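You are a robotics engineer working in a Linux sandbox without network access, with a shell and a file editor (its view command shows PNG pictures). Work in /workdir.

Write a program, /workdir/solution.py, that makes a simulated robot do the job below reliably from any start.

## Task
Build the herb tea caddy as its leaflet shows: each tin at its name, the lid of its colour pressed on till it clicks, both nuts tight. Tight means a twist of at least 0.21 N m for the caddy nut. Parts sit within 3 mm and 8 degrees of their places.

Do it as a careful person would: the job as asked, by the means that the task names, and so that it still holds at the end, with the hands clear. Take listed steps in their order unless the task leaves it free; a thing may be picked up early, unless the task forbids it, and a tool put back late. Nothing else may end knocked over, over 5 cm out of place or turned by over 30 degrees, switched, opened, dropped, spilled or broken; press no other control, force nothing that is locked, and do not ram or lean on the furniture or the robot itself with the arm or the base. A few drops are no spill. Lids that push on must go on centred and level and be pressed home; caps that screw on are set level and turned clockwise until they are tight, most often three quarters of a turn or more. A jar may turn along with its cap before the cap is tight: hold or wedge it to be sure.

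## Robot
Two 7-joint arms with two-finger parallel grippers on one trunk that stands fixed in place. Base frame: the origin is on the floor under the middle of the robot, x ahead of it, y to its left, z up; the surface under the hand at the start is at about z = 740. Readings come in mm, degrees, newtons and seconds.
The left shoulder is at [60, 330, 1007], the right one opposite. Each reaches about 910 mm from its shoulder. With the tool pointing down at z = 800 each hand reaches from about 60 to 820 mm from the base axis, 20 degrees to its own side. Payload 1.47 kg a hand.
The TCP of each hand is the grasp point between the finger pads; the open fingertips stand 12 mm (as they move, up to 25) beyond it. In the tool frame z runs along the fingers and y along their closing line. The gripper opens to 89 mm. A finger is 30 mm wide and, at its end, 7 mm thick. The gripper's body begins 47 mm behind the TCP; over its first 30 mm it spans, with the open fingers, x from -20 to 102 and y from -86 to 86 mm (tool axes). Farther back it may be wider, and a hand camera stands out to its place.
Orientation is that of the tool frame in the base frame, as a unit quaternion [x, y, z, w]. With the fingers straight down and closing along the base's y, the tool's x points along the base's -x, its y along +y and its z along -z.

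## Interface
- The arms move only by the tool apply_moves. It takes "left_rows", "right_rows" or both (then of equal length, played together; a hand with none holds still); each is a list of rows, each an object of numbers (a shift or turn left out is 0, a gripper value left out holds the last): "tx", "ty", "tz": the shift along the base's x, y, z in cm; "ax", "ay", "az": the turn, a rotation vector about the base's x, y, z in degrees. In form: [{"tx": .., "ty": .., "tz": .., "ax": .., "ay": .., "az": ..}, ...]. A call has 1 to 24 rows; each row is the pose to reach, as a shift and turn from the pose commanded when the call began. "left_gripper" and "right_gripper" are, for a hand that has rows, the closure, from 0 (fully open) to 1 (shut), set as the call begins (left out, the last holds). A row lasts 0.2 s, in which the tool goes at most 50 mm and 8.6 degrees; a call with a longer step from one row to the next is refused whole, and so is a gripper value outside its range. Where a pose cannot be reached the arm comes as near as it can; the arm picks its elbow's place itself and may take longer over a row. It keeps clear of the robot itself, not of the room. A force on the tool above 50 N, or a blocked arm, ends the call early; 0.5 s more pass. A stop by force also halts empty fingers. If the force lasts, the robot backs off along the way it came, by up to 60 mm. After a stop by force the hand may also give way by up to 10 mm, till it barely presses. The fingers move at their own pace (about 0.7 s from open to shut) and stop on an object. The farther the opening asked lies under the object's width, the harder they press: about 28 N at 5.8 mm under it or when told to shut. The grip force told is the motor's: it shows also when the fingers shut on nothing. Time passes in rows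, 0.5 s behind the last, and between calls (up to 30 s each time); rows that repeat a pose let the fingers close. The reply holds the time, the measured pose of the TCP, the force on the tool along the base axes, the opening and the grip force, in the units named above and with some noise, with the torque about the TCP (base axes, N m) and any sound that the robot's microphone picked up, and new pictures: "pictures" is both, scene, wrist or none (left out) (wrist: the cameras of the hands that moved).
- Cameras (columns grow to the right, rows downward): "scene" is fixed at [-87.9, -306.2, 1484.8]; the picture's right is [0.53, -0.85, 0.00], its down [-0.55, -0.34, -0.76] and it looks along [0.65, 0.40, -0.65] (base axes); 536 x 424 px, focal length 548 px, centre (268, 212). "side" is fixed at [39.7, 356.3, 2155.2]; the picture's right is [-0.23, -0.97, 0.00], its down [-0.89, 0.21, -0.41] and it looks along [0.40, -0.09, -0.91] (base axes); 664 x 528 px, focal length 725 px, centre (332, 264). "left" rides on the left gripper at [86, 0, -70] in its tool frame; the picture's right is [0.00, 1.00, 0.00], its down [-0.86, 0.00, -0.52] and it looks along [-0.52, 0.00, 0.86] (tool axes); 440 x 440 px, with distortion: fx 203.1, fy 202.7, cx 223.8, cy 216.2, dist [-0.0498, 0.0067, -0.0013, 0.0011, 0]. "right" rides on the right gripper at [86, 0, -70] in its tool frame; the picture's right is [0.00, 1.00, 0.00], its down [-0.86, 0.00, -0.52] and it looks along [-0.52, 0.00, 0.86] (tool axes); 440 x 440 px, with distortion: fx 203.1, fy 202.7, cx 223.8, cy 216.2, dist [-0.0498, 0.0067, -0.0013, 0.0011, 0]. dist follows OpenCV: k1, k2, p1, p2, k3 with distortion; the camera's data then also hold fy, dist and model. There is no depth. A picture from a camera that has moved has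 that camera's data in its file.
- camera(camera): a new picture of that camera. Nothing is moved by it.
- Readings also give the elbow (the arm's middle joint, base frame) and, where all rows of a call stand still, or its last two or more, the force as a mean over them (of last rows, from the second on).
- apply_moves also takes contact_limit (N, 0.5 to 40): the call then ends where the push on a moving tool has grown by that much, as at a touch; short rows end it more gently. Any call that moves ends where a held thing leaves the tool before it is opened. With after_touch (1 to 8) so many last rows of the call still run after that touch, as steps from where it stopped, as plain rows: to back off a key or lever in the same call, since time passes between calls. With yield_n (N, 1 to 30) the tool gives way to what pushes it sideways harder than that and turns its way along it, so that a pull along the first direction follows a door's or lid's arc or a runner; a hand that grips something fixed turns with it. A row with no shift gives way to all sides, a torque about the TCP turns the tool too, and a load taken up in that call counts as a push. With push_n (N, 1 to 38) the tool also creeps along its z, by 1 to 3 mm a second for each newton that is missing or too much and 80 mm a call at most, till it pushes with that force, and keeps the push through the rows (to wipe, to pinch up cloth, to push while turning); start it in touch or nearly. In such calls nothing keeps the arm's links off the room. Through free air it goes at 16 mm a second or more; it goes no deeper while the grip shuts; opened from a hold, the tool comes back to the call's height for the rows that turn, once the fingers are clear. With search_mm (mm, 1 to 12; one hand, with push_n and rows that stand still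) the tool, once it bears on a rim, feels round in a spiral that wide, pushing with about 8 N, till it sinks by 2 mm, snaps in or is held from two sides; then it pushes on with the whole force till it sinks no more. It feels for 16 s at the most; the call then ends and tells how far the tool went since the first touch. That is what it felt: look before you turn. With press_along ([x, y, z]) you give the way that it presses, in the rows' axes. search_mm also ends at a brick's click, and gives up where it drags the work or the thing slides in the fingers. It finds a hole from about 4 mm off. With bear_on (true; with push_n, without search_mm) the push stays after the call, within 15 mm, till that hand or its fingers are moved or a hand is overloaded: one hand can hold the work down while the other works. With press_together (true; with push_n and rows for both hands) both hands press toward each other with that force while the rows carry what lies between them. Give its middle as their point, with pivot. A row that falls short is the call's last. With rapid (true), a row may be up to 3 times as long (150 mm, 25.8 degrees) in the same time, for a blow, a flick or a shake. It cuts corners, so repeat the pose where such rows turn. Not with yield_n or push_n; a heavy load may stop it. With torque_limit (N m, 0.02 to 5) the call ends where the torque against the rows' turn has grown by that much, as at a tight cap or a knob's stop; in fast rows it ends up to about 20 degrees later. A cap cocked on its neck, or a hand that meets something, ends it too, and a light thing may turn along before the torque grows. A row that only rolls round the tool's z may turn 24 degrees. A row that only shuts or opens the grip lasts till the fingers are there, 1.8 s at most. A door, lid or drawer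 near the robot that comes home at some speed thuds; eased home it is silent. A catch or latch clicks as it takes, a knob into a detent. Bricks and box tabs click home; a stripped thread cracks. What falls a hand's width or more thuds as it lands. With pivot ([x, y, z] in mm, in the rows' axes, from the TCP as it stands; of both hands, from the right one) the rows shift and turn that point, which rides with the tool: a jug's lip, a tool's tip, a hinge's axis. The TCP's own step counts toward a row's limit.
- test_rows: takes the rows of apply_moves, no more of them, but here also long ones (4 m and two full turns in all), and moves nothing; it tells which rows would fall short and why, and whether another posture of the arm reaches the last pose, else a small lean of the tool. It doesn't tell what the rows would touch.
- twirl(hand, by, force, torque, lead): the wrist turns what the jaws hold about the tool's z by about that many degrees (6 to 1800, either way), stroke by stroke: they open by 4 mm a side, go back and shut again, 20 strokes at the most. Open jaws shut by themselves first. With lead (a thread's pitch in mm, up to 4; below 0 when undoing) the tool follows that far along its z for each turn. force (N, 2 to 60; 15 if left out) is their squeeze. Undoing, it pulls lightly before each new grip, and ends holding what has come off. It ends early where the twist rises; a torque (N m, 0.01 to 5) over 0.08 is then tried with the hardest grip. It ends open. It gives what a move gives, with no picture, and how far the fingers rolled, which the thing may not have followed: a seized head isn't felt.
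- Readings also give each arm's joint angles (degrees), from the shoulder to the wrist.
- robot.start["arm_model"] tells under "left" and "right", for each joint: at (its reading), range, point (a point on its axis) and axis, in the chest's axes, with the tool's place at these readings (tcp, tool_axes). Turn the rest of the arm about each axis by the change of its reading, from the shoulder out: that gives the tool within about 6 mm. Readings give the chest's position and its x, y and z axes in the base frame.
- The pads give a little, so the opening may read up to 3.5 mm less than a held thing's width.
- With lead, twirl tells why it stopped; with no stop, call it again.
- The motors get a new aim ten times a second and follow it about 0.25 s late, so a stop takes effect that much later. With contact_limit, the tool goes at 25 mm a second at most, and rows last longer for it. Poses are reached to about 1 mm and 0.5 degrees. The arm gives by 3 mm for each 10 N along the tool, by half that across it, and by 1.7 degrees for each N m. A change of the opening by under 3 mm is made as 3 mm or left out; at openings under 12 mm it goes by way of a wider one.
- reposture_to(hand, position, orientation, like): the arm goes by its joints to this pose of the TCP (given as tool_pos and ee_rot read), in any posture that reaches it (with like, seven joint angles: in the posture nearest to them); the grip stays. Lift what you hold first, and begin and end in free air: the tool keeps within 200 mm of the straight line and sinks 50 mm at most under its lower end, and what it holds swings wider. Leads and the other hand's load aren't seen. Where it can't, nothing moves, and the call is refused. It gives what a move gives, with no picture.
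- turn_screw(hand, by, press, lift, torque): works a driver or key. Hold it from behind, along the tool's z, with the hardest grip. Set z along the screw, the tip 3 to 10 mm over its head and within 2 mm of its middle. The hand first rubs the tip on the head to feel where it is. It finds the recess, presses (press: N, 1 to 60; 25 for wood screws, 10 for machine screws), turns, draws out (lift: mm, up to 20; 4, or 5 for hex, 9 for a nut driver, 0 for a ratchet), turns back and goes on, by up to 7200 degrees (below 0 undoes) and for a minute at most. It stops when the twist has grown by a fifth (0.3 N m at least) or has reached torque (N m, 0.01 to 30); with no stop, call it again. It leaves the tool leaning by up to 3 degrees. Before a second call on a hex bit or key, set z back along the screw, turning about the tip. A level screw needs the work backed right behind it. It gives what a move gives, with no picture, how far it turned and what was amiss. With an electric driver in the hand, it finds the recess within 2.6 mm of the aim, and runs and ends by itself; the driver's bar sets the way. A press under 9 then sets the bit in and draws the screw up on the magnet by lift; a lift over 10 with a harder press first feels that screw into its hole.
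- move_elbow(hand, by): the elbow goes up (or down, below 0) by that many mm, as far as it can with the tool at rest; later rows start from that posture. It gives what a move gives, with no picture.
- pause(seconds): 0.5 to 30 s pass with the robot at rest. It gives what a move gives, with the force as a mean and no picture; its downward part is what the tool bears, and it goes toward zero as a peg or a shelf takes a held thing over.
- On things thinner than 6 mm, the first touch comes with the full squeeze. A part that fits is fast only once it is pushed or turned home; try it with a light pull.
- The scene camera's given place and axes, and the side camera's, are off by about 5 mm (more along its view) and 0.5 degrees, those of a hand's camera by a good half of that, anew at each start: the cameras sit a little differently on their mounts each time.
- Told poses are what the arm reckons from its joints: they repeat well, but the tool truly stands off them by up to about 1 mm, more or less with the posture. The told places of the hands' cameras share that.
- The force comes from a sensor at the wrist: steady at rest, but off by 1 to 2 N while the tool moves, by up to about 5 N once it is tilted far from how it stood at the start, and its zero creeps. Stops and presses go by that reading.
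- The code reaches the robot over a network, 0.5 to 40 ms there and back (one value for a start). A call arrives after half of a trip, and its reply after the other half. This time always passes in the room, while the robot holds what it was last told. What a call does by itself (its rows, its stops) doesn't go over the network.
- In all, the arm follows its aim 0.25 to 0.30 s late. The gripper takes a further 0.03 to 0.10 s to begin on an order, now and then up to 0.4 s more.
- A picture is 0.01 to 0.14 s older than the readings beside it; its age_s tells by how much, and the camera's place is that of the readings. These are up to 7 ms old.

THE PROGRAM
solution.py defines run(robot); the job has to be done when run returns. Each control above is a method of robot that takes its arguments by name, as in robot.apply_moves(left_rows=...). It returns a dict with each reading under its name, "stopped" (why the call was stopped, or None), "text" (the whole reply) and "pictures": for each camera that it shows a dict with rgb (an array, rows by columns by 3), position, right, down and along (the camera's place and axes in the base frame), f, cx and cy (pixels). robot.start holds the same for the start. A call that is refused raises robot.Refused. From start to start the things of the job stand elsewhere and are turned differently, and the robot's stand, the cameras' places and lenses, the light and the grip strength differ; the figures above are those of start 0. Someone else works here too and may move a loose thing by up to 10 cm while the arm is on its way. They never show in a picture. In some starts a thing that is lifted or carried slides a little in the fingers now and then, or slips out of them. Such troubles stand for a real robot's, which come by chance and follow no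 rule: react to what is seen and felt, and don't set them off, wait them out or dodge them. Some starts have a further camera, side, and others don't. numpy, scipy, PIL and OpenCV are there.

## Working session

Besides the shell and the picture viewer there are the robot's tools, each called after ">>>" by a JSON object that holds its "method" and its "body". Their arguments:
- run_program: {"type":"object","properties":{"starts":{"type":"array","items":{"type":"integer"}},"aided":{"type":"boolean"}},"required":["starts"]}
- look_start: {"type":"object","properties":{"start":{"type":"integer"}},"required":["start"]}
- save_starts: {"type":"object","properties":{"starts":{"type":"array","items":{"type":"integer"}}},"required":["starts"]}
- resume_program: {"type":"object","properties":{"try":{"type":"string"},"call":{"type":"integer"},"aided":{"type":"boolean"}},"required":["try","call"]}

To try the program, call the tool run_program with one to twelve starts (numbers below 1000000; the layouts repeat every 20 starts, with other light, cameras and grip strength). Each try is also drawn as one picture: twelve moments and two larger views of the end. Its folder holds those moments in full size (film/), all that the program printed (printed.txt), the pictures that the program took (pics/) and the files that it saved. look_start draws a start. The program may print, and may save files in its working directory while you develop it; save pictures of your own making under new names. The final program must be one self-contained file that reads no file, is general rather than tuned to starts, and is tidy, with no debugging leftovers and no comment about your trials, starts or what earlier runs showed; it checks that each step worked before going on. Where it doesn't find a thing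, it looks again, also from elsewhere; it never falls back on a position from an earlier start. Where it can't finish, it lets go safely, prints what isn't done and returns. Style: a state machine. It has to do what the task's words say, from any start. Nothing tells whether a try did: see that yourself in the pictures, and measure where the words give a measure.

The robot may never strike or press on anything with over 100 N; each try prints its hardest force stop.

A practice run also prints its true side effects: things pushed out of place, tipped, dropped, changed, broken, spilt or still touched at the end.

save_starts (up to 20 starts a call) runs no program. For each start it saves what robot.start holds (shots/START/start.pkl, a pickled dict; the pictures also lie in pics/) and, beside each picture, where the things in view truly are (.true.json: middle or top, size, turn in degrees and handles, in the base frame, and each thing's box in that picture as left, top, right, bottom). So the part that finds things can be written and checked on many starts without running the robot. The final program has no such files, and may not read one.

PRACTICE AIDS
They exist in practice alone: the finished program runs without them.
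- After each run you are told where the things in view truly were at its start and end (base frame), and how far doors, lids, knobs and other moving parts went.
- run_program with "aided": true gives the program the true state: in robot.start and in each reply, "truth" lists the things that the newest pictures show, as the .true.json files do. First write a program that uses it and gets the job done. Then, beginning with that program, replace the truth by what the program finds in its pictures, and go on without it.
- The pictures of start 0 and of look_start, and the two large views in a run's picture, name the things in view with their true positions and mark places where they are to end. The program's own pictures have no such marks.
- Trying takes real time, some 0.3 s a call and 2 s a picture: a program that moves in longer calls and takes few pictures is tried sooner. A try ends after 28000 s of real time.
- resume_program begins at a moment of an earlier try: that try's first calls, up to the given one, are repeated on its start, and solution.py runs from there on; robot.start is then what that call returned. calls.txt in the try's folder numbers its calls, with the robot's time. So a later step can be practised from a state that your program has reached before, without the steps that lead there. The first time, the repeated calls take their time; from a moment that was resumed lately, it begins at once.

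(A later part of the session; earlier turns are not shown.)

```bash
cd /workdir; cat src/p4_motion.py; cat dev/shim.py
```

```text
# ---------------------------------------------------------------- arms

class Trouble(Exception):
    """A step did not go as planned."""


class Lost(Trouble):
    """The part does not lie as it was thought to."""


class Link:
    """The robot and its newest readings."""

    def __init__(self, robot):
        self.robot, self.reply = robot, robot.start

    def ask(self, control, **arguments):
        try:
            return getattr(self.robot, control)(**arguments)
        except self.robot.Refused as refusal:
            raise Trouble(f"{control} was refused: {refusal}") from None

    def act(self, control, **arguments):
        self.reply = self.ask(control, **arguments)
        return self.reply


class Arm:
    """An arm with its hand and camera.

    held is the part in its fingers, hold that part's pose and width its width there. aim is the commanded
    pose, from which the rows of a move count, and rest the force that the wrist reads in free air.
    """

    WRIST, WRIST_OFFSET, STRETCH = 247.0, 76.0, 644.0
    ROWS = 22
    GIVE = 0.5

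    def __init__(self, link, name):
        self.link, self.name, self.side = link, name, 1 if name == "left" else -1
        self.shoulder = link.reply["chest position"] + np.array([60.0, 330.0 * self.side, 0.0])
        pictures = link.reply["pictures"]
        if name not in pictures:
            pictures = link.ask("camera", camera=name)["pictures"]
        self.camera = Camera(pictures[name], self.pose)
        self.held = self.hold = self.width = None
        self.aim, self.rest = self.pose, self.reading("force")
        self.home = {argument: self.reading(key).tolist() for argument, key in
                     (("position", "tool_pos"), ("orientation", "ee_rot"), ("like", "joint angles"))}

    def reading(self, key):
        return np.array(self.link.reply[f"{self.name}_{key}"], float)

    @property
    def pose(self):
        return Pose(self.reading("tool_pos"), Rotation.from_quat(self.reading("ee_rot")).as_matrix())

    @property
    def gap(self):
        return float(self.reading("finger_gap"))

    @property
    def load(self):
        return self.reading("force") - self.rest

    def look(self):
        picture = self.link.ask("camera", camera=self.name)["pictures"][self.name]
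        return View(self.camera, picture["rgb"], self.pose, gripper_solids(self.gap)[:9])

    def radial(self, point):
        return unit((point - self.shoulder) * LEVEL)

    def leaning(self, point, lean):
        """The direction that leans so far from straight down, away from the shoulder."""
        return self.radial(point) * math.sin(math.radians(lean)) - UP * math.cos(math.radians(lean))

    def posed(self, point, way, twist):
        """The tool at this point with its fingers that way. The wrist's stop lies at twist 0 and 360."""
        return Pose(point, swing(-UP, way) @ downward(heading(point - self.shoulder) + twist))

    def twist(self, pose):
        return (heading(swing(pose.z, -UP) @ -pose.x) - heading(pose.p - self.shoulder)) % 360

    def slack(self, pose):
        """How much farther the arm could stretch at this pose."""
        wrist = pose.p - self.WRIST * pose.z - self.shoulder
        return self.STRETCH - norm(wrist - self.WRIST_OFFSET * unit(wrist - pose.z * (wrist @ pose.z)))

    def reaches(self, pose):
        return (self.slack(pose) > 0 and abs(self.twist(pose) - 180) < 150
                and norm((pose.p - self.shoulder) * LEVEL) > 230)

    def drawn_in(self, pose):
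        """The pose, brought toward the shoulder as far as it takes to reach it."""
        return pose.shifted(self.radial(pose.p) * min(0.0, 1.2 * self.slack(pose)))

    def path(self, start, goal):
        """The poses of a straight move that does not take the wrist across its stop."""
        first, last = self.twist(start), self.twist(goal)
        if abs(first - 180) > 150:
            wrist = 180 + self.side * self.reading("joint angles")[6]
            first = wrist + wrap(first - wrist)
        turn = rotvec(swing(start.z, goal.z))

        def between(share):
            return self.posed(start.p + (goal.p - start.p) * share, rot(turn * share) @ start.z,
                              first + (last - first) * share)

        shares = np.linspace(0, 1, 17)
        rows = np.cumsum([0] + [1e-6 + max(norm(b.p - a.p) / 40, norm(rotvec(b.R @ a.R.T)) / 7)
                                for a, b in itertools.pairwise(map(between, shares))])
        steps = np.linspace(0, rows[-1], 1 + math.ceil(rows[-1]))
        return [between(share) for share in np.interp(steps[1:], rows, shares)]

    def rows(self, poses):
        steps = [[*(pose.p - self.aim.p) / 10, *rotvec(pose.R @ self.aim.R.T)] for pose in poses]
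        return [dict(zip(("tx", "ty", "tz", "ax", "ay", "az"), map(float, step))) for step in steps]

    def play(self, poses, gap=None, free=False, **options):
        """Move through the poses. Tells whether a limit given in the options ended the move.

        A move that ends in free air shows where the aim truly lies and what the wrist reads unloaded.
        """
        if gap is not None:
            options[f"{self.name}_gripper"] = float(np.clip(1 - gap / FULL_GAP, 0, 1))
        for first in range(0, len(poses), self.ROWS):
            way = [self.aim] + poses[first:first + self.ROWS]
            stopped = self.link.act("apply_moves", **{f"{self.name}_rows": self.rows(way[1:])}, **options)["stopped"]
            self.aim, pose = way[-1], self.pose
            if stopped:
                passed = [a.toward(b, k / 8) for a, b in itertools.pairwise(way) for k in range(9)]
                self.aim = pose if "the measured one" in stopped else min(passed, key=pose.apart)
            elif free:
                self.aim = self.aim.toward(pose, 0.25 if self.aim.apart(pose) < 2 else 1.0)
                self.rest = self.reading("force")
            elif "push_n" in options:
                self.aim = self.aim.at_height(pose.p[2] - self.GIVE * self.load[2])
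            if self.held:
                self.held.pose = pose @ self.hold
                if gap is None and self.gap < self.width - 5:
                    raise Trouble(f"the {self.held.name} left the fingers")
            if stopped and ("asked" in stopped or "search_mm" in options):
                return True
            if stopped:
                raise Trouble(stopped)
        return False

    def move(self, goal, gap=None):
        """Go straight to a goal in free air."""
        for _ in range(3):
            self.play(self.path(self.aim, goal) + [goal], gap, free=True)
            if self.pose.apart(goal) < 2:
                return
        if self.pose.apart(goal) > 6:
            raise Trouble(f"the {self.name} arm fell short")

    def unwind(self):
        """If a joint of the upper or the lower arm is near its end, go back to the first posture."""
        if np.abs(self.reading("joint angles")[[0, 2, 4]]).max() > 168:
            self.play(self.path(self.aim, self.aim.at_height(max(self.aim.p[2], TABLE + 280))), free=True)
            self.link.act("reposture_to", hand=self.name, **self.home)
            self.aim = self.pose

    def withdraw(self, way, far):
        """Draw the hand that way into free air, gently at first."""
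        self.play([self.aim.shifted(way * min(far, d)) for d in (4, 10, 20, 35, 52, far, far)], free=True)

    def feel(self, goal, limit, step=2.5):
        """Go slowly toward the goal. Tells whether a touch ended the move."""
        count = math.ceil(self.aim.apart(goal) / step + 0.01)
        return self.play([self.aim.toward(goal, (k + 1) / count) for k in range(count)], contact_limit=limit)

    def bear_down(self, poses, push, **options):
        """Go through the poses at whatever height keeps up the push."""
        self.play([pose.at_height(self.aim.p[2]) for pose in poses], push_n=push, press_along=[0, 0, -1], **options)

    def grip(self, gap):
        """Set the opening and wait till the fingers stand still."""
        self.play([self.aim] * 2, gap)
        for _ in range(2):
            if abs(self.gap - gap) < 3.5 or self.reading("finger_force") > 12:
                return
            self.play([self.aim] * 3, gap)

    def wrench(self, torque):
        """Turn what lies between the fingers a little. Tells whether it has withstood the torque."""
        text = self.link.act("twirl", hand=self.name, by=20, force=40, torque=torque)["text"]
        self.aim = self.pose
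        return "rose to the torque" in text


# ================= development shim =================
import pickle, time, traceback
np.set_printoptions(suppress=True, precision=1, linewidth=200)
DEV = dict(calls=0, pics=0, log=[], job=None, t0=time.process_time())
def ps(P, tool=False):
    return '[%.1f %.1f %.1f|%.1f/%.1f]' % (*P.p, heading(P.x), 180 - angle(P.z, UP) if tool else angle(P.z, UP))
_ask = Link.ask
def ask(self, control, **a):
    DEV['calls'] += 1
    r = _ask(self, control, **a)
    if control == 'camera':
        DEV['pics'] += 1; DEV['truth'] = r.get('truth')
        if DEV['pics'] == 1: print('TRUTH', str(DEV['truth'])[:300], list(r))
        return r
    if 'left_tool_pos' in r:
        n = a.get('hand') or ('left' if 'left_rows' in a else 'right')
        extra = [l for l in r['text'].split('\n') if not l.startswith(('clock', 'left_', 'right_', 'chest', 'left j', 'right j'))]
        extra = '|'.join(extra).replace("the force on the tool changed by as much as was asked; the commanded pose now lies on the row's line, as far along as the tool got", 'TOUCH')
        P = Pose(r[n + '_tool_pos'], Rotation.from_quat(r[n + '_ee_rot']).as_matrix())
        J = np.array(r[n + '_joint angles']); DEV['J'] = np.maximum(DEV.get('J', 0), np.abs(J))
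        if np.abs(J[[0, 2, 4, 6]]).max() > 160 or control == 'reposture_to': extra += ' J%s' % J.round()
        opts = {k: (round(v, 2) if isinstance(v, float) else v) for k, v in a.items() if not k.endswith('_rows') and k != 'press_along'}
        print('      #%d %s n%d %s -> %s F%s T%.2f g%.1f/%.0f %s' % (DEV['calls'], n[0], len(a.get(n + '_rows', ())), opts or '', ps(P, True), r[n + '_force'], r[n + '_wrist_torque'][2], r[n + '_finger_gap'], r[n + '_finger_force'], extra[:260]))
    return r
Link.ask = ask
_look = Arm.look
def look(self):
    v = _look(self); v.index = DEV['pics']; v.gap = self.gap
    DEV['log'].append(dict(kind='view', index=v.index, call=DEV['calls'], arm=self.name, tool=(v.tool.p, v.tool.R), gap=self.gap, truth=DEV['truth'], held=self.held and (self.held.name, self.hold.p, self.hold.R), state=DEV.get('states', [0])[-1], rgb=cv2.imencode('.png', v.rgb)[1]))
    return v
Arm.look = look
def snap(tag):
    j = DEV['job']; sc = j.scene
    T = [(t.name, t.pose.p, t.pose.R) for t in (sc.box, sc.leaflet, *sc.parts, *sc.mats) if t.pose]
    cams = {a.name: dict(mount=(a.camera.mount.p, a.camera.mount.R), focal=a.camera.focal, centre=a.camera.centre, dist=a.camera.dist, balance=a.camera.balance) for a in (j.left, j.right)}
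    DEV['log'].append(dict(kind='snap', tag=tag, pics=DEV['pics'], call=DEV['calls'], things=T, cams=cams, part=j.part.name))
_refit = Scene.refit
def refit(self, thing, views, slack, starts=(), axes=np.eye(3), enough=SURE):
    before = thing.pose
    DEV['log'].append(dict(kind='refit', name=thing.name, before=(before.p, before.R), views=[v.index for v in views], slack=slack, axes=axes))
    ok = _refit(self, thing, views, slack, starts, axes, enough)
    e, c = evidence(thing, views[-1:], self.others(thing))
    print('    refit %s v%d(%d) %s e%.2f c%.2f d%s r%s -> %s' % (thing.name, views[-1].index, len(views), 'ok' if ok else 'FAIL', e, c, (thing.pose.p - before.p) @ axes, rotvec(thing.pose.R @ before.R.T) @ axes, ps(thing.pose)))
    snap('refit ' + thing.name)
    return oracle(thing, before, ok, views[-1], self.others(thing))
NAMES = {'herb caddy box': 'box', 'chamomile tin': 'yellow tin', 'mint tin': 'green tin', 'horchata tin': 'pink tin', 'aniseed tin': 'blue tin', 'guayusa tin': 'purple tin', 'verbena tin': 'orange tin', 'caddy handle': 'handle'}
def entries(t):
    if isinstance(t, dict):
        return [t] if 'centre' in t else [e for v in t.values() for e in entries(v)]
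    return [e for v in t for e in entries(v)] if isinstance(t, (list, tuple)) else []
def oracle(thing, before, ok, view, others):
    n = thing.name.replace('first ', '').replace('second ', '')
    E = [e for e in entries(DEV.get('truth')) if NAMES.get(e['name'], e['name'].replace('tin lid', 'lid')) == n]
    if not E: return ok
    q = min(E, key=lambda e: norm(e['centre'] - thing.middle)); c = np.array(q['centre'], float)
    if n == 'box':
        DEV['bias'] = (thing.pose.p - c - UP * 15) if ok and norm(thing.pose.p - c - UP * 15) < 4 else DEV.get('bias', 0)
        print('        true box d%s yaw%.1f' % (thing.pose.p - c - UP * 15, wrap(heading(thing.pose.x) - q['yaw'], 180))); return ok
    d = thing.middle - c; dt = thing.tilt - q['tilt']
    dy = 0 if thing.shape.round else wrap(heading(thing.pose.x) - q['yaw'], 180)
    bad = not ok or norm(d * LEVEL) > 3.2 or abs(d[2]) > 3 or abs(dt) > 4
    print('        true %s d%s tilt%.0f(%d) yaw%.1f %s' % (n, d, dt, q['tilt'], dy, 'MISS' if bad else ''))
    if not (ORACLE and bad) or q['tilt'] > 40 or norm(thing.at(before).middle - c) > 15: return ok
    DEV.setdefault('miss', []).append('%s/%s' % (n, DEV['states'][-1][0]))
    flat = swing(before.z, UP) @ before.R; flat = flat if thing.shape.round else spin(-wrap(heading(flat[:, 0]) - q['yaw'], 180)) @ flat
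    held = DEV['job'].arm.held is thing
    axes = [view.tool.y * s for s in SIGNS] if held else [spin(a)[:, 0] for a in range(0, 360, 15)]
    P = [Pose(c + R[:, 2] * thing.shape.height / 2, R) for R in (rot(a * q['tilt']) @ flat for a in axes)]
    thing.pose = max(P, key=lambda p: merit(thing.at(p), [view], others))
    return True
_grip = Arm.grip
def grip(self, gap):
    state = DEV.get('states', [[0]])[-1][0]
    if EXTRA and state in ('release', 'set_down') and gap > 0: self.look()
    _grip(self, gap)
    if EXTRA and state == 'pick' and gap == 0: self.look()
Arm.grip = grip
Scene.refit = refit
_find = Scene.find
def find(self, thing, views, *a):
    t = time.process_time(); ok = _find(self, thing, views, *a)
    print('    find %s %s' % (thing.name, 'e%.2f c%.2f ' % evidence(thing, views, self.others(thing)) + ps(thing.pose) if ok else 'NONE'), '%.0fs' % (time.process_time() - t))
    return ok
Scene.find = find
_flip = Scene.try_flipped
def try_flipped(self, part, views):
    trial, others, before = part.at(part.flipped), self.others(part), part.pose
    fit([trial], views, others, RESTING, COARSE)
    a, b = evidence(part, views, others), evidence(trial, views, others); _flip(self, part, views)
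    print('    flip? %s as is e%.2f c%.2f flipped e%.2f c%.2f %s' % (part.name, *a, *b, 'FLIPPED' if part.pose is not before else ''))
Scene.try_flipped = try_flipped
_plan = Planner.plan
def plan(self, part):
    t = time.process_time(); p = _plan(self, part); tool = part.pose @ p.grip
    print('    plan %s %s tool %s tw%.0f slack%.0f pitch%.0f gap%.0f spot %s %.1fs' % (part.name, p.arm.name, ps(tool, True), p.arm.twist(tool), p.arm.slack(tool), angle(p.grip.z, -UP), p.gap, p.spot and ps(p.spot), time.process_time() - t))
    return p
Planner.plan = plan
class Stop(BaseException): pass
def wrap_state(name):
    f = getattr(Job, name)
    def g(self):
        print('  %s: %s  (call %d, pic %d, clock %.0f, cpu %.0f)' % (name.upper(), self.part.name, DEV['calls'], DEV['pics'], self.link.reply['clock'], time.process_time() - DEV['t0']))
        DEV.setdefault('states', []).append((name, self.part.name))
        if name == 'choose' and STOP_AFTER and (STOP_AFTER == 'survey' or any(p.done and p.name == STOP_AFTER for p in self.scene.parts)): raise Stop
        try:
            return f(self)
        except (ArithmeticError, AttributeError, TypeError, ValueError, LookupError) as e:
            print(traceback.format_exc()); DEV.setdefault('troubles', []).append(traceback.format_exc()[-200:]); raise Trouble('BUG')
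        except Trouble as e:
            print('  !!TROUBLE', e); DEV.setdefault('troubles', []).append('%s/%s: %s' % (self.part.name, name, str(e)[:70])); raise
        finally:
            snap(name)
    g.__name__ = name
    setattr(Job, name, g)
if DROP:
    _carry = Job.carry
    def carry(self):
        part, arm = self.part, self.arm
        rng = DEV.setdefault('rng', np.random.default_rng(int(abs(self.left.home['position'][0]) * 10 + self.scene.box.pose.p[0] * 1000)))
        if hasattr(part, 'dropped') or not any(w in part.name for w in DROP.split(',')): return _carry(self)
        part.dropped = True
        goal = self.plan.spot or self.scene.target(part)
        p = arm.aim.p + (goal.p - arm.aim.p) * LEVEL * rng.uniform(0, 0.5) + UP * 28
        p[0] = max(p[0], 540)
        way = arm.leaning(p, 0) + spin(rng.uniform(0, 360))[:, 0] * math.tan(math.radians(rng.uniform(15, 50))) + 0.2 * arm.radial(p)
        try: arm.move(arm.drawn_in(arm.posed(p, unit(way), arm.twist(arm.aim))))
        except Trouble: pass
        print('   DROPPING', part.name, ps(part.pose)); DEV.setdefault('troubles', []).append('DROP')
        arm.held = None; arm.grip(FULL_GAP); arm.held = part
        raise Trouble('dropped')
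    Job.carry = carry
if ORACLE or DROP:
    MOST_TROUBLES = 5
    _finish = Job.finish
    def finish(self):
        if self.part.done: return _finish(self)
        DEV.setdefault('skipped', []).append(self.part.name)
        for p in self.scene.parts:
            if p is self.part or p.tin is self.part: p.done, p.seat = True, None
        self.inspected = True
        return self.choose
    Job.finish = finish
for _n in STATES: wrap_state(_n)
_init = Job.__init__
def init(self, robot):
    _init(self, robot); DEV['job'] = self
    if ONLY:
        self.inspected = 'lid' not in ONLY
        for p in self.scene.parts: p.done = not any(w in p.name for w in ONLY.split(','))
Job.__init__ = init
_run = run
def run(robot):
    try:
        _run(robot)
    except Stop:
        pass
    except Exception:
        print(traceback.format_exc()); DEV.setdefault('troubles', []).append(traceback.format_exc()[-400:])
    pickle.dump(DEV['log'], open('log.pkl', 'wb'))
    j = DEV['job']
    for a in (j.left, j.right):
        print('mount', a.name, a.camera.mount.p)
    print(' ' * 2600)
    print('J', DEV.get('J'), 'rss %d MB' % (__import__('resource').getrusage(0).ru_maxrss / 1024))
    print('SUMMARY calls %d pics %d clock %.0f cpu %.0f searches %d; skipped %s; miss %s; not done %s; troubles %s' % (DEV['calls'], DEV['pics'], j.link.reply['clock'], time.process_time() - DEV['t0'], sum(s[0] == 'search' for s in DEV['states']), DEV.get('skipped'), DEV.get('miss'), [p.name for p in j.scene.parts if not p.done][:3], DEV.get('troubles')))
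```

```bash
cd /workdir; cat src/p5_plan.py
```

```text
# ---------------------------------------------------------------- the parts and the scene

AREA = ((330, -560), (1000, 860))
BACK_AREA = ((680, -330), (1100, 680))
MARGIN = 15.0
APPROACH = 70.0
STROKE = 27.0
MEETING = np.array([560.0, 0.0, 880.0])


@dataclass(frozen=True)
class Handling:
    """How a kind of part is taken and put in. Lengths are in mm, angles in degrees, forces in N."""

    depth: float                    # of the fingertips below its top
    release: float                  # the opening beyond its width when it is let go
    hover: float                    # above its place, for the last look
    touch: float                    # the push that counts as a touch
    wiggle: tuple                   # shift, turn and push with which it feels its way in
    held: tuple = HELD_FAST         # how far its pose in the fingers may be off
    short: float = 2.8              # how far above its place the hand may stop
    sink: float = 0                 # how far it still has to go down once it has been put in
    spins: tuple = (0, 180)         # the turns in which it fits its place
    leans: tuple = (0, -8, 8)       # of the fingers about their closing line
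    rolls: tuple = (0,)             # of the fingers about its length
    offsets: tuple = (0,)           # of the fingers along its length


ANY_SPIN = tuple(range(0, 360, 15))
ROLLS = (0, -7, 7, -14, 14, -21, 21)
LONG_DIVIDER = Handling(18, 12, 60, 3, (2.2, 0.6, 2), short=16, rolls=ROLLS, offsets=(0, -57, 57))
CROSS_DIVIDER = Handling(12, 12, 48, 3, (2.2, 0.8, 2), sink=12.5, rolls=ROLLS)
TIN = Handling(19, 5.5, 70, 3, (4.0, 0, 2), HELD_LOOSELY, short=10, spins=ANY_SPIN)
LID = Handling(11, 5, 34, 2.5, (2.5, 0, 1.5), HELD_LOOSELY, spins=ANY_SPIN)
HANDLE = Handling(18, 16, 44, 3, (2.2, 0.5, 2), short=10, rolls=ROLLS, offsets=(0, -15, 15))
NUT = Handling(10.4, 7, 26, 2.5, (3.0, 0, 6), HELD_LEVEL, short=3.5, sink=6, leans=(0,))
LID_SET, LID_HOME = 7.3, 6.2


class Part(Thing):
    """place is where it belongs and seat where it has been put, both in the box's frame.

    shunned has the poses at which taking it or setting it down has failed.
    """

    def __init__(self, name, shape, handling, place, tin=None):
        super().__init__(name, shape)
        self.handling, self.place, self.tin = handling, place, tin
        self.seat = None
        self.done = False
        self.troubles = 0
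        self.shunned = []

    @property
    def disturbed(self):
        """After any trouble it may have fallen over."""
        return self.troubles > 0


def leaflet_parts():
    """The parts in the order of the leaflet."""
    parts = [Part("long divider", divider_shape(89.5, (-30, 30)), LONG_DIVIDER, Pose((0, 0, -0.5)))]
    parts += [Part(f"{which} cross divider", divider_shape(59.5, ()), CROSS_DIVIDER, Pose((x, 0, -0.5), spin(90)))
              for which, x in (("first", 30), ("second", -30))]
    tins = {colour: Part(f"{colour} tin", tin_shape(colour), TIN, Pose((*cell, 60 - BOX_DEPTH)))
            for colour, cell in CELLS.items()}
    parts += tins.values()
    parts += [Part(f"{colour} lid", lid_shape(colour), LID, tin.place.shifted(UP * LID_SET), tin)
              for colour, tin in tins.items()]
    parts.append(Part("handle", handle_shape(), HANDLE, Pose((0, 0, FOOT_TOP + 76))))
    parts += [Part(f"{which} nut", nut_shape(), NUT, Pose((x, 0, FOOT_TOP + 14)))
              for which, x in (("first", STUD_X), ("second", -STUD_X))]
    return parts


class Scene:
    """What is known of the things on the table. hands has the other hand while a part is handed over."""

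    def __init__(self):
        self.box = Thing("box", box_shape())
        self.leaflet = Thing("leaflet", leaflet_shape())
        self.mats = [Thing("mat", mat_shape(160, 139)), Thing("mat", mat_shape(158, 128))]
        self.table = Thing("table", Shape([block(2000, 2000, (-400, 0))]), Pose(UP * TABLE))
        self.stands, self.hands = [], []
        self.parts = leaflet_parts()

    def of_kind(self, *kinds):
        return [part for part in self.parts if any(part.handling is kind for kind in kinds)]

    def others(self, thing=None):
        """The things that may hide this one."""
        return [t for t in (self.box, self.leaflet, *self.parts, *self.hands) if t.pose and t is not thing]

    def obstacles(self, thing=None):
        return self.others(thing) + [t for t in (self.table, *self.mats, *self.stands) if t.pose]

    def floor(self, points):
        """The height of the table or mat under each point, and how far off the next mat's edge is."""
        heights, margins = np.full(points.shape[:-1], TABLE), np.full(points.shape[:-1], math.inf)
        for mat in (mat for mat in self.mats if mat.pose):
            outside = (np.abs(mat.pose.into(points)[..., :2]) - mat.shape.solids[0].half[:2]).max(-1)
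            heights[outside < -3] += mat.shape.height
            margins = np.minimum(margins, np.abs(outside))
        return heights, margins

    def settle(self, part):
        """A part that is seen about on the table or a mat rests on it."""
        skin = part.surface()[0]
        above = (skin[:, 2] - self.floor(skin)[0]).min()
        if -12 < above < 5:
            part.pose = part.pose.shifted(-UP * above)

    def find(self, thing, views, area=AREA, fallen=False, least=FOUND):
        """Search the views for the thing; for a fallen one also on the box. Tells whether it is there."""
        others = self.others(thing) + [mat for mat in self.mats if thing in self.mats and mat.pose]
        search, best = Search(thing, views, others, *area, fallen), (0.0, None)
        for height in (6, 50, 72) if fallen else (6 if thing.shape.width else 0,):
            if best[0] < SURE:
                best = max(best, search.best(TABLE + height), key=first_item)
        if best[0] > least:
            thing.pose, thing.views = best[1], list(views)
        return best[0] > least

    def try_flipped(self, part, views):
        """Take the part as lying the other way round if that fits the views clearly better."""
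        trial, others = part.at(part.flipped), self.others(part)
        fit([trial], views, others, RESTING, COARSE)
        if merit(trial, views, others) > 1.15 * merit(part, views, others):
            part.pose = trial.pose

    def refit(self, thing, views, slack, starts=(), axes=np.eye(3), enough=SURE):
        """Fit the thing anew, from other starts too till the merit is enough. Tells whether the last view shows it."""
        others, best = self.others(thing), (0.0, None)
        for start in (thing.pose, *starts):
            trial = thing.at(start)
            fit([trial], views, others, slack, COARSE, axes)
            edges, colours = evidence(trial, views[-1:], others)
            best = max(best, (edges * (0.45 + 0.55 * colours), trial.pose), key=first_item)
            if best[0] > enough:
                break
        if best[0] > FOUND:
            thing.pose = best[1]
        return best[0] > FOUND

    def track_box(self, views):
        """Follow the box, with all that sits in it. Tells whether it is about where it was."""
        pose = self.box.pose
        starts = [pose.shifted(spin(a)[:, 0] * 6) for a in range(0, 360, 90)]
        starts += [pose.turned(spin(3 * s)) for s in SIGNS]
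        seen = self.refit(self.box, views, SLIDING, starts)
        self.carry_along()
        return seen

    def carry_along(self):
        for part in self.parts:
            if part.seat:
                part.pose = self.box.pose @ part.seat

    def target(self, part):
        """Where the hand has to put the part. A lid goes onto its tin as that stands."""
        if part.tin:
            return self.box.pose @ Pose(part.tin.seat.p).at_height(part.place.p[2])
        return self.box.pose @ part.place.shifted(UP * part.handling.sink)

    def rooms(self, movers, obstacles, most):
        return np.array([min(mover.clearance(thing, most) for mover in movers) for thing in obstacles])

    def crowding(self, movers, part):
        """A cost that grows as the movers come near things other than the part."""
        rooms = self.rooms(movers, self.obstacles(part), 8.0)
        if rooms.min() < -1:
            return math.inf
        return float(((8 - rooms) ** 2).sum() / 4 + 40 * np.maximum(0, 1.5 - rooms).sum())

    def route(self, arm, goal, gap):
        """The poses of the lowest way to the goal that keeps the hand and its load clear."""
        start, obstacles = arm.aim, self.obstacles(arm.held)

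        def movers(tool):
            return [hand(tool, gap)] + ([arm.held.at(tool @ arm.hold)] if arm.held else [])

        def room(tool):
            return self.rooms(movers(tool), obstacles, MARGIN).min()

        def raised(tool, level):
            return arm.drawn_in(tool.shifted(UP * max(0, level - min(m.bottom for m in movers(tool)))))

        ends = [(tool, room(tool)) for tool in (start, goal)]
        for height in (105, 150, 210, 290):
            stops = [start, raised(start, TABLE + height), raised(goal, TABLE + height), goal]
            poses = [pose for a, b in itertools.pairwise(stops) if a.apart(b) > 1 for pose in arm.path(a, b) + [b]]
            halves = [Pose((a.p + b.p) / 2, b.R) for a, b in itertools.pairwise(poses) if norm(a.p - b.p) > 20]
            if all(room(tool) > min(MARGIN, *(at + 0.15 * tool.apart(end) for end, at in ends)) - 1.5
                   for tool in poses + halves):
                return poses
        raise Trouble("there is no clear way")


# ---------------------------------------------------------------- planning grips and moves

class Grip(Pose):
    """The tool's pose in a part's frame, and the width that the fingers find there."""

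    def __init__(self, pose, width):
        super().__init__(pose.p, pose.R)
        self.width = width


@dataclass
class Plan:
    """How to move a part. With a spot it is only brought there, to be taken anew."""

    arm: Arm
    grip: Grip
    gap: float      # the opening on the way to the part
    cost: float
    spot: Pose = None


def centred(part, hold):
    """The part's pose in the tool's frame once the fingers have shut on it."""
    if abs(hold.z[1]) < 0.6:
        z = unit(hold.z * [1, 0, 1])
        y = np.array([0, 1 if part.shape.round or hold.y[1] > 0 else -1, 0])
        hold = Pose(hold.p, np.array([cross(y, z), y, z]).T)
    return hold.shifted(-hold.out(part.shape.solids[0].pose.p) * [0, 1, 0])


def grip_at(width, depth, beyond, lean, offset=0.0, roll=0.0):
    """The grip with the fingertips so far beyond a point at that depth."""
    axes = rot((roll, 0, 0)) @ rot((0, lean, 0)) @ downward(0)
    return Grip(Pose(np.array([offset, 0, -depth]) + axes[:, 2] * (beyond - tip_length(width)), axes), width)


def top_grip(part, lean, offset=0.0, roll=0.0):
    beyond = 6 - 15 * abs(math.tan(math.radians(lean)))
    return grip_at(part.shape.width, part.handling.depth - 6, beyond, lean, offset, roll)


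def low_grips(part):
    """Grips that leave the part's top free for the other hand, with their costs."""
    shape, leans = part.shape, (0, -8, 8)
    if not shape.round:
        length, thickness, depth = shape.solids[0].half
        slope = math.radians(part.tilt - 90)
        beyond = thickness * math.cos(slope) + depth * abs(math.sin(slope)) - 1.5
        return [(3 * abs(lean) + abs(abs(offset) - 50) / 3,
                 grip_at(2 * depth, depth, beyond - abs(lean) / 4, lean, offset, s * part.tilt))
                for lean in leans for s in SIGNS for offset in np.linspace(12 - length, length - 12, 15)]
    width, beyond = (16, 4) if part.handling is NUT else (shape.width, part.handling.depth)
    grips = [(abs(lean), grip_at(width, shape.height, beyond - abs(lean) / 4, 180 + lean)) for lean in leans]
    if part.handling is TIN:
        grips += [(abs(lean), grip_at(width, 46, 10, s * 90 + lean)) for s in SIGNS for lean in leans]
    return grips


def all_round(part, grip):
    return [Grip(Pose(R=spin(yaw)) @ grip, grip.width) for yaw in (ANY_SPIN if part.shape.round else (0, 180))]


def strain(arm, tool):
    """A cost that grows toward the ends of the arm's reach and of the wrist's twist."""
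    if not (arm.reaches(tool) and arm.reaches(tool.shifted(UP * APPROACH))):
        return math.inf
    return (abs(arm.twist(tool) - 180) / 75) ** 3 + max(0, 12 - arm.slack(tool)) / 2


class Planner:
    def __init__(self, scene, worker, helper):
        self.scene, self.worker, self.helper = scene, worker, helper

    def plan(self, part):
        """Put the part in directly, or stand it nearer first, or hand it from one arm to the other."""
        if self.worker.held or self.helper.held:
            taker = self.helper if self.worker.held else self.worker
            plan = self.best_grip(part, [(cost, taker, grip) for cost, grip in self.taking_grips(part)])
        else:
            plan = self.direct(part) or self.relay(part) or self.best_grip(part, [
                (cost + extra + self.slant(part, turned), arm, turned) for cost, grip in low_grips(part)
                for turned in all_round(part, grip) for arm, extra in ((self.helper, 0), (self.worker, 40))
                if self.slant(part, turned) < 25])
        if not plan:
            raise Lost("there is no way to take it")
        return plan

    @staticmethod
    def slant(part, grip):
        """A cost that grows as the fingers point away from straight down."""
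        return angle(part.pose.R @ grip.z, -UP) ** 2 / 100

    @staticmethod
    def taking_grips(part):
        return [(abs(offset), grip) for offset in ((0,) if part.shape.round else range(-48, 49, 12))
                for grip in all_round(part, top_grip(part, 0, offset))]

    def best_grip(self, part, choices):
        """The cheapest of these (cost, arm, grip) that finds room at the part."""
        rated = []
        for cost, arm, grip in choices:
            tool = part.pose @ grip
            cost += strain(arm, tool) + 25 * sum(tool.apart(tried) < 25 for tried in part.shunned)
            rated += [(cost + extra, arm, grip, grip.width + more) for more, extra in ((20, 0), (12, 6), (7, 16))]
        best, least = None, math.inf
        for cost, arm, grip, gap in sorted(rated, key=first_item):
            if cost >= least:
                break
            tool = part.pose @ grip
            hands = [hand(tool, grip.width)] + [hand(tool.shifted(-tool.z * back), gap) for back in (0, 30)]
            cost += self.scene.crowding(hands, part)
            if cost < least:
                best, least = Plan(arm, grip, gap, cost), cost
        return best

    def meeting(self, giver, part):
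        """The pose in which the giver's hand best holds out the part for the other to take it by its top."""
        taker, own = self.helper if giver is self.worker else self.worker, giver.hold.inverse()
        rated = []
        for cost, grip in self.taking_grips(part):
            room = hand(grip, grip.width + 12).clearance(hand(own, giver.width), 8.0)
            facing = swing(own.z - grip.z, [0, -giver.side, 0])
            for turn, rise in itertools.product(range(0, 360, 15), (0, 40, 80, 120)) if room > -1 else ():
                pose = Pose(MEETING + UP * rise, rot((0, turn, 0)) @ facing)
                giving, taking = pose @ own, pose @ grip
                upward = (giving.z + taking.z) @ [-0.5, 0, 1] - (giving.x + taking.x)[2] / 4
                effort = strain(giver, giving) + strain(taker, taking) + 10 * upward + rise / 10
                rated.append((cost - room + effort, pose, grip))
        for cost, pose, grip in sorted(rated, key=first_item):
            movers = [part.at(pose), hand(pose @ own, FULL_GAP), hand(pose @ grip, FULL_GAP)]
            if cost < math.inf and self.scene.rooms(movers, self.scene.obstacles(part), 40.0).min() > 30:
                return pose @ own
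        raise Trouble("it cannot be handed over")

    def setting(self, arm, part, hold, target):
        """The cheapest way to set the held part on the target: its cost and the turn of the part."""
        best = (math.inf, None)
        for turn in part.handling.spins:
            tool = target.turned(spin(turn)) @ hold.inverse()
            swings = [tool.turned(spin(s * STROKE)) for s in SIGNS] if part.handling is NUT else []
            cost = max(strain(arm, pose) for pose in [tool, *swings])
            cost += norm(tool.z * LEVEL) * angle(tool.z * LEVEL, arm.radial(tool.p)) / 10
            if cost < best[0]:
                cost += self.scene.crowding([hand(tool, part.shape.width + part.handling.release)], part)
                best = min(best, (cost, turn), key=first_item)
        return best

    def direct(self, part):
        """A grip with which the working arm can put the part into the box."""
        way, choices = part.handling, []
        if part.tilt > 30:
            return None
        for lean, offset in itertools.product(way.leans, way.offsets):
            hold = top_grip(part, lean, offset).inverse()
            cost = self.setting(self.worker, part, hold, self.scene.target(part))[0]
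            cost += abs(lean) + abs(offset)
            choices += [(cost + 1.5 * abs(roll), self.worker, grip) for roll in way.rolls
                        for grip in all_round(part, top_grip(part, lean, offset, roll))]
        return self.best_grip(part, choices)

    def relay(self, part):
        """A grip and a spot with which either arm stands the part where the working arm can take it."""
        if part.handling is TIN:
            grips = [(lean ** 2 / 100 + extra, grip_at(part.shape.width, depth, 8, lean))
                     for lean in range(-56, 57, 8) for depth, extra in ((28, 0), (15, 8))]
        else:
            grips = [(lean ** 2 / 30, top_grip(part, lean)) for lean in range(-16, 17, 8)]
        plans = [self.best_grip(part, [(cost + self.slant(part, turned), arm, turned)
                                       for turned in all_round(part, grip) if self.slant(part, turned) < 40])
                 for cost, grip in grips for arm in (self.worker, self.helper)]
        best, least = None, math.inf
        for plan in sorted(filter(None, plans), key=lambda plan: plan.cost)[:10]:
            if plan.cost + 5 < least:
                cost, plan.spot = self.spot(plan.arm, part, centred(part, plan.grip.inverse()))
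                if plan.cost + cost < least:
                    best, least = plan, plan.cost + cost
        return best

    def free_ground(self, part):
        """Places and turns between the mats' outer edges, and the room round the part if it stands level there."""
        scene, cell = self.scene, 10
        length, radius = part.shape.skin.max(0)[:2]
        bounds = np.vstack([t.surface()[1] for t in (scene.box, *scene.mats) if t.pose])
        low, high = bounds.min(0)[:2] + radius, bounds.max(0)[:2] - radius
        places = np.stack(np.meshgrid(*map(np.arange, low, high, (cell, cell)), [0.0]), -1)[:, :, 0]
        places[..., 2], margins = scene.floor(places)
        rooms = [t.distance(places + UP * z) for t in scene.others(part) + scene.stands for z in (8, 40)]
        rooms = (np.min(rooms, axis=0) - radius) * (margins > radius + 10)
        found, reach = [], round((length - radius) / cell)
        for yaw in range(0, 180, 30) if reach else (0,):
            spine, end = np.zeros([2 * reach + 1] * 2, np.uint8), np.round(spin(yaw)[:2, 0] * reach).astype(int)
            cv2.line(spine, (reach - end).tolist(), (reach + end).tolist(), 1)
            along = cv2.erode(rooms, spine, borderValue=0)
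            found.append(np.dstack([places, np.full(rooms.shape, yaw), along]).reshape(-1, 5))
        found = np.vstack(found)
        return found[:, :3], found[:, 3], found[:, 4]

    def spot(self, arm, part, hold):
        """The cost and the pose of the best spot for this arm to stand the part on."""
        places, yaws, rooms = self.free_ground(part)
        far, near = (np.linalg.norm((places - a.shoulder) * LEVEL, axis=1) for a in (self.worker, arm))
        costs = np.maximum(0, far - 650) + np.maximum(0, near - 650) / 4 + 1.5 * np.maximum(0, 45 - rooms)
        costs += np.maximum(0, places[:, 0].min() + 80 - places[:, 0]) / 4
        costs += sum(50 * (np.linalg.norm((places - tried.p) * LEVEL, axis=1) < 60) for tried in part.shunned)
        costs[(rooms < 8) | (far > 700)] = math.inf
        best = (math.inf, None)
        for _ in range(12):
            k = np.argmin(costs + 0.02 * np.linalg.norm(places - part.pose.p, axis=1))
            if costs[k] + 3 >= best[0]:
                break
            pose = Pose(places[k] + UP * part.shape.height, spin(yaws[k]))
            cost, turn = self.setting(arm, part, hold, pose)
            if costs[k] + cost < best[0]:
                best = (costs[k] + cost, pose.turned(spin(turn)))
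            costs[np.linalg.norm(places - places[k], axis=1) < 30] = math.inf
        return best

    def box_in_reach(self, box):
        points = box.out([(s * STUD_X, 0, 45) for s in SIGNS] + [(*cell, 45) for cell in CELLS.values()])
        return all(self.worker.slack(Pose(p + UP * APPROACH, downward(0))) > 3 for p in points)

    def box_shift(self):
        """The least move of the box that brings all its places within the working arm's reach."""
        scene = self.scene
        box, inward = scene.box.pose, -self.worker.radial(scene.box.pose.p)
        loose = [t for t in scene.obstacles(scene.box) if t is not scene.table and not getattr(t, "seat", None)]
        least = min(4.0, scene.rooms([scene.box], loose, 4.0).min()) - 0.5
        moves = itertools.product(range(10, 150, 5), range(-60, 61, 20), (0, -8, 8, -16, 16))
        for far, side, turn in sorted(moves, key=lambda m: m[0] + abs(m[1]) / 20 + abs(m[2])):
            shift = spin(side) @ inward
            way = [box.turned(spin(turn * s)).shifted(shift * far * s) for s in (0.25, 0.5, 0.75, 1)]
            if (self.box_in_reach(way[-1].shifted(-inward * 5))
                    and scene.rooms([scene.box.at(pose) for pose in way], loose, 4.0).min() > least):
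                return way[-1]
        raise Trouble("the box is out of reach and has no room to be moved")
```

```bash
cd /workdir; sed -n 1,300p src/p6_job.py
```

```text
# ---------------------------------------------------------------- the job

# Where the cameras stand for a look over the table, as the left arm takes them; mirrored for the right.
LOOKOUTS = {"left": ((500, 570, 1080), (660, 580, 1110), (540, 420, 1100), (640, 280, 1130),
                     (480, 230, 1080), (560, 80, 1110)),
            "right": ((470, -10, 1080), (660, -30, 1130), (560, -140, 1080), (680, -230, 1110),
                      (470, -280, 1080))}
MOST_TROUBLES = 8
HARDEST_PRESS = 45.0
TIGHT = 0.3
MOST_STROKES = 60


def axis_offset(yielded, middle):
    """Where a nut's axis lies from the tool's middle pose, given how the hand has yielded after a stroke."""
    before, after = (middle.turned(spin(s * STROKE)).x[:2] for s in (1, -1))
    offset = np.linalg.solve(np.eye(2) - np.outer(after, before), yielded[:2])
    return np.append(offset, 0) / max(1.0, norm(offset) / 2)


class Job:
    """The state machine. Each state does one step, checks it and returns the next state."""

    def __init__(self, robot):
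        self.link = Link(robot)
        self.left, self.right = Arm(self.link, "left"), Arm(self.link, "right")
        self.scene = Scene()
        self.planner = Planner(self.scene, self.left, self.right)
        self.arm, self.part, self.plan = self.left, self.scene.parts[0], None
        self.turn, self.middle = 0, None
        self.surveyed = self.inspected = self.lost = False
        self.last_seen = None
        self.visits = collections.Counter()

    def run(self, state):
        while state:
            self.visits[self.part, state.__name__] += 1
            try:
                if state == self.pick and self.visits[self.part, "pick"] > MOST_TROUBLES + 3:
                    raise Trouble("it has been taken up too often")
                state = state()
            except Trouble as trouble:
                print(f"{self.part.name}: {trouble}")
                self.part.troubles += 1
                self.lost = isinstance(trouble, Lost)
                if self.part.troubles > MOST_TROUBLES + 2:
                    break
                state = self.recover if self.part.troubles <= MOST_TROUBLES else self.give_up
        missing = [part.name for part in self.scene.parts if not part.done]
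        print("Not done: " + ", ".join(missing) if missing else "The caddy is built.")

    # ------------------------------------------------------------ moves and looks that states share

    @property
    def other(self):
        return self.right if self.arm is self.left else self.left

    def travel(self, goal, gap=None):
        arm = self.arm
        if not self.scene.hands:
            arm.unwind()
        arm.play(self.scene.route(arm, goal, max(arm.gap, gap or 0)), gap, free=True)
        if arm.pose.apart(goal) > 3:
            arm.move(goal)

    def park(self):
        self.travel(self.arm.posed(np.array([300.0, 520.0 * self.arm.side, 1060.0]), -UP, 180))

    def use(self, arm):
        """Go on with this arm. The other one is parked, unless it holds out a part."""
        if arm is not self.arm:
            other = self.arm
            if not other.held:
                self.scene.hands = [hand(arm.pose, arm.gap)] if arm.held else []
                self.park()
            self.scene.hands = [hand(other.pose, other.gap)] if other.held else []
            self.arm = arm

    def look_at(self, point, height, twist, back=0):
        """A view from about that height, with the tool pointing at the point or standing so far back from it."""
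        arm = self.arm
        for lean in range(0, 41, 8):
            way = arm.leaning(point, lean)
            tool = arm.posed(point - way * height, way, twist) @ Pose((back, 0, 0))
            if arm.slack(tool) > 0:
                break
        self.travel(arm.drawn_in(tool), None if arm.held else FULL_GAP)
        return arm.look()

    def look_over_table(self, shift=(0, 0, 0)):
        views = {}
        for arm in (self.right, self.left):
            self.use(arm)
            for lens in np.add(LOOKOUTS[arm.name], shift):
                tool = arm.posed(lens, arm.leaning(lens, 31), 180)
                self.travel(arm.drawn_in(tool.shifted(-tool.R @ arm.camera.mount.p)), FULL_GAP)
                views.setdefault(arm, []).append(arm.look())
            if not self.surveyed:
                arm.camera.take_balance([view.rgb for view in views[arm]])
        return views[self.right] + views[self.left]

    def follow_box(self, view):
        """Keep track of the box. Tells whether it was still about where it had been."""
        scene = self.scene
        if scene.track_box([view]):
            return True
        print("The box is not where it was.")
        centre = scene.box.pose.p
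        seats = [part for part in scene.parts if part.seat]
        for height in (230, 300):
            views = [self.look_at(centre, height, twist) for twist in (80, 180, 280)]
            for part in seats:
                part.pose = None
            found = scene.find(scene.box, views, (centre[:2] - 300, centre[:2] + 300))
            scene.carry_along()
            if found and scene.track_box(views):
                return False
        raise Trouble("the box is not to be seen")

    def off_centre(self, part):
        """Whether it is worth while to slide this tin or lid toward the middle of its cell."""
        return norm((part.seat.p - part.place.p) * LEVEL) > 1.9 and self.visits[part, "centre"] < 3

    def goal(self):
        """The tool's pose with the held part in its place."""
        target = self.plan.spot or self.scene.target(self.part).turned(spin(self.turn))
        return target @ self.arm.hold.inverse()

    def sight(self, view):
        """Correct the loose part's pose by a new view. Tells whether it shows there."""
        part, scene = self.part, self.scene
        if self.other.held:
            return scene.refit(part, [view], HELD_OUT)
        if len(part.views) > 2:
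            may_lean = part.disturbed or part.handling in (TIN, LID) and part.tilt < 45
            scene.refit(part, part.views + [view], LOOSE if may_lean else RESTING)
        scene.settle(part)
        before = part.pose
        if not scene.refit(part, [view], SLIDING, [before.shifted(spin(a)[:, 0] * 7) for a in range(0, 360, 60)]):
            return False
        part.views = part.views + [view] if part.views and norm(part.pose.p - before.p) < 3 else []
        return True

    def let_go(self, gap, back):
        arm = self.arm
        arm.held = None
        arm.grip(gap)
        arm.withdraw(-arm.pose.z, back)

    def back_off(self):
        """Open the fingers if they press, and draw the hand up clear of all things."""
        arm = self.arm
        if arm.reading("finger_force") > 12:
            arm.grip(min(FULL_GAP, arm.gap + 8))
        back = APPROACH if self.scene.hands else max(0, TABLE + 100 - hand(arm.pose, arm.gap).bottom)
        arm.move(arm.drawn_in(arm.aim.shifted(-arm.pose.z * back)))

    def take_seat(self):
        part = self.part
        seat = self.scene.box.pose.inverse() @ part.pose
        part.seat = Pose(seat.p, spin(heading(seat.x))).at_height(part.place.p[2])
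        self.scene.carry_along()

    def fingertips_over(self, top):
        """Bring the shut fingers over this point. Gives the tool's pose with their tips on it."""
        arm = self.arm
        tool = Pose(top + UP * tip_length(0), downward(heading(-arm.pose.x)))
        arm.move(tool.shifted(UP * 25), 0)
        arm.grip(0)
        return tool

    def straddle(self):
        """Bring the open fingers round a round part that sits in the box. Gives the tool's pose."""
        arm, part = self.arm, self.part
        grip = top_grip(part, 0)
        turn = self.planner.setting(arm, part, grip.inverse(), part.pose)[1]
        if turn is None:
            raise Trouble("there is no room for the fingers")
        self.travel((part.pose.turned(spin(turn)) @ grip).shifted(UP * 40), part.shape.width + part.handling.release)
        if not self.follow_box(arm.look()):
            raise Trouble("the box has been moved")
        tool = part.pose.turned(spin(turn)) @ grip
        arm.move(tool.shifted(UP * 30))
        if arm.feel(tool, 4, 4):
            raise Trouble("the fingers met something on the way down")
        return tool

    def feel_round(self, goal):
        """Bear down on the edge that has caught the part, and go round in a spiral. Tells whether it sank."""
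        arm, (reach, turn, push) = self.arm, self.part.handling.wiggle
        sunk = arm.pose.p[2] - 2.5
        arm.bear_down([goal] * 2, push)
        if self.part.handling is NUT:
            if arm.pose.p[2] > sunk:
                arm.bear_down([arm.aim] * 2, 8, search_mm=reach)
            return arm.pose.p[2] < sunk
        for steps in np.arange(1, 43).reshape(-1, 7):
            if arm.pose.p[2] > sunk:
                arm.bear_down([goal.turned(spin(turn * (k / 42) ** 0.5 * math.sin(0.6 * k)))
                               .shifted(spin(52 * k)[:, 0] * reach * (k / 42) ** 0.7) for k in steps], push)
        return arm.pose.p[2] < sunk

    # ------------------------------------------------------------ states

    def survey(self):
        """Find all things, and find out how the cameras sit on the hands."""
        scene = self.scene
        views = self.look_over_table((0, 15 * self.part.troubles, 10 * self.part.troubles))
        if not scene.find(scene.box, views):
            raise Trouble("the box is not to be seen")
        scene.find(scene.leaflet, views, BACK_AREA)
        close = [self.look_at(scene.box.pose.p, 125, twist) for twist in (180, 290, 60)]
        own = [view for view in views if view.camera is self.left.camera] + close
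        for reaches in ((8, 6, 4, 3), FINE, FINE):
            fit([scene.box], own, [], STANDING, reaches, camera=self.left.camera)
        lids = [lid for lid in scene.of_kind(LID) if scene.find(lid, views)]
        for reaches in (COARSE, FINE):
            fit([scene.box] + lids, views + close, [], LOOSE, reaches, camera=self.right.camera)
        fit([scene.box], own, [], STANDING)
        scene.find(scene.leaflet, views, BACK_AREA)
        for lid in lids:
            lid.pose = None
        for thing in scene.of_kind(LID) + scene.of_kind(TIN, HANDLE, LONG_DIVIDER, CROSS_DIVIDER, NUT) + scene.mats:
            scene.find(thing, views + close)
        scene.stands = [Thing("stands", stands_shape(part.shape.solids[0].half[0]), part.pose)
                        for part in scene.of_kind(LONG_DIVIDER, CROSS_DIVIDER) if part.pose]
        self.surveyed = True
        return self.choose

    def choose(self):
        """Take up the leaflet's next part."""
        left_over = [part for part in self.scene.parts if not part.done]
        if not left_over:
            return self.finish
        self.part = left_over[0]
        if not self.planner.box_in_reach(self.scene.box.pose):
            return self.fetch_box
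        if self.part.handling is HANDLE and not self.inspected:
            return self.inspect
        if self.part.handling is NUT and self.part.seat:
            return self.regain
        return self.locate if self.part.pose else self.search

    def fetch_box(self):
        """Slide the box within reach by its nearer lug."""
        self.use(self.left)
        scene, arm = self.scene, self.arm
        grips = [Pose((s * 121, 0, tip_length(35) - 12), downward(yaw)) for s in SIGNS for yaw in (0, 180)]
        goal = self.planner.box_shift()
        grip = min(grips, key=lambda g: strain(arm, scene.box.pose @ g) + strain(arm, goal @ g))
        self.travel((scene.box.pose @ grip).shifted(UP * APPROACH), 60)
        if self.follow_box(arm.look()):
            tool = scene.box.pose @ grip
            if arm.feel(tool, 4, 4):
                raise Trouble("the fingers met something at the box")
            arm.grip(0)
            if abs(arm.gap - 35) > 5:
                raise Trouble("the fingers missed the box")
            arm.feel(goal @ grip, 25, 4)
            scene.box.pose = scene.box.pose.turned(spin(heading(arm.pose.x) - heading(tool.x)), tool.p)
            scene.box.pose = scene.box.pose.shifted((arm.pose.p - tool.p) * LEVEL)
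            scene.carry_along()
            arm.grip(60)
            arm.withdraw(UP, APPROACH)
            self.follow_box(self.look_at(scene.box.pose.p, 125, arm.twist(arm.pose)))
        if not self.planner.box_in_reach(scene.box.pose):
            raise Trouble("the box is still out of reach")
        return self.choose

    def search(self):
        """Look for the part round where it last was, then all over the table."""
        scene, part = self.scene, self.part
        if part.pose:
            self.last_seen = part.middle
        part.pose, part.seat, views = None, None, []
        if self.last_seen is not None:
            centre = self.last_seen * LEVEL + UP * (TABLE + 20)
            self.use(min((self.left, self.right), key=lambda arm: norm(centre - arm.shoulder)))
            views = [self.look_at(centre, 200, twist, 50) for twist in (70, 180, 290)]
            scene.track_box(views)
            if scene.find(part, views, (centre[:2] - 230, centre[:2] + 230), part.disturbed, LIKELY):
                return self.locate
        self.last_seen = None
        views += self.look_over_table((0, -20 * part.troubles, 10 * part.troubles))
        if scene.find(part, views, AREA, part.disturbed):
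            return self.locate
        raise Trouble("it is not to be seen")

    def locate(self):
        """Look at the part from close by and settle how to take it."""
        part = self.part
        for _ in range(3):
            self.plan = plan = self.planner.plan(part)
            self.use(plan.arm)
            before, doubtful = part.pose, part.disturbed or part.tilt > 45
            tool = before @ plan.grip
            if part.tilt > 4 and len(part.views) > 2:
                twist = 180 + wrap(self.arm.twist(tool) - 90, 200)
```

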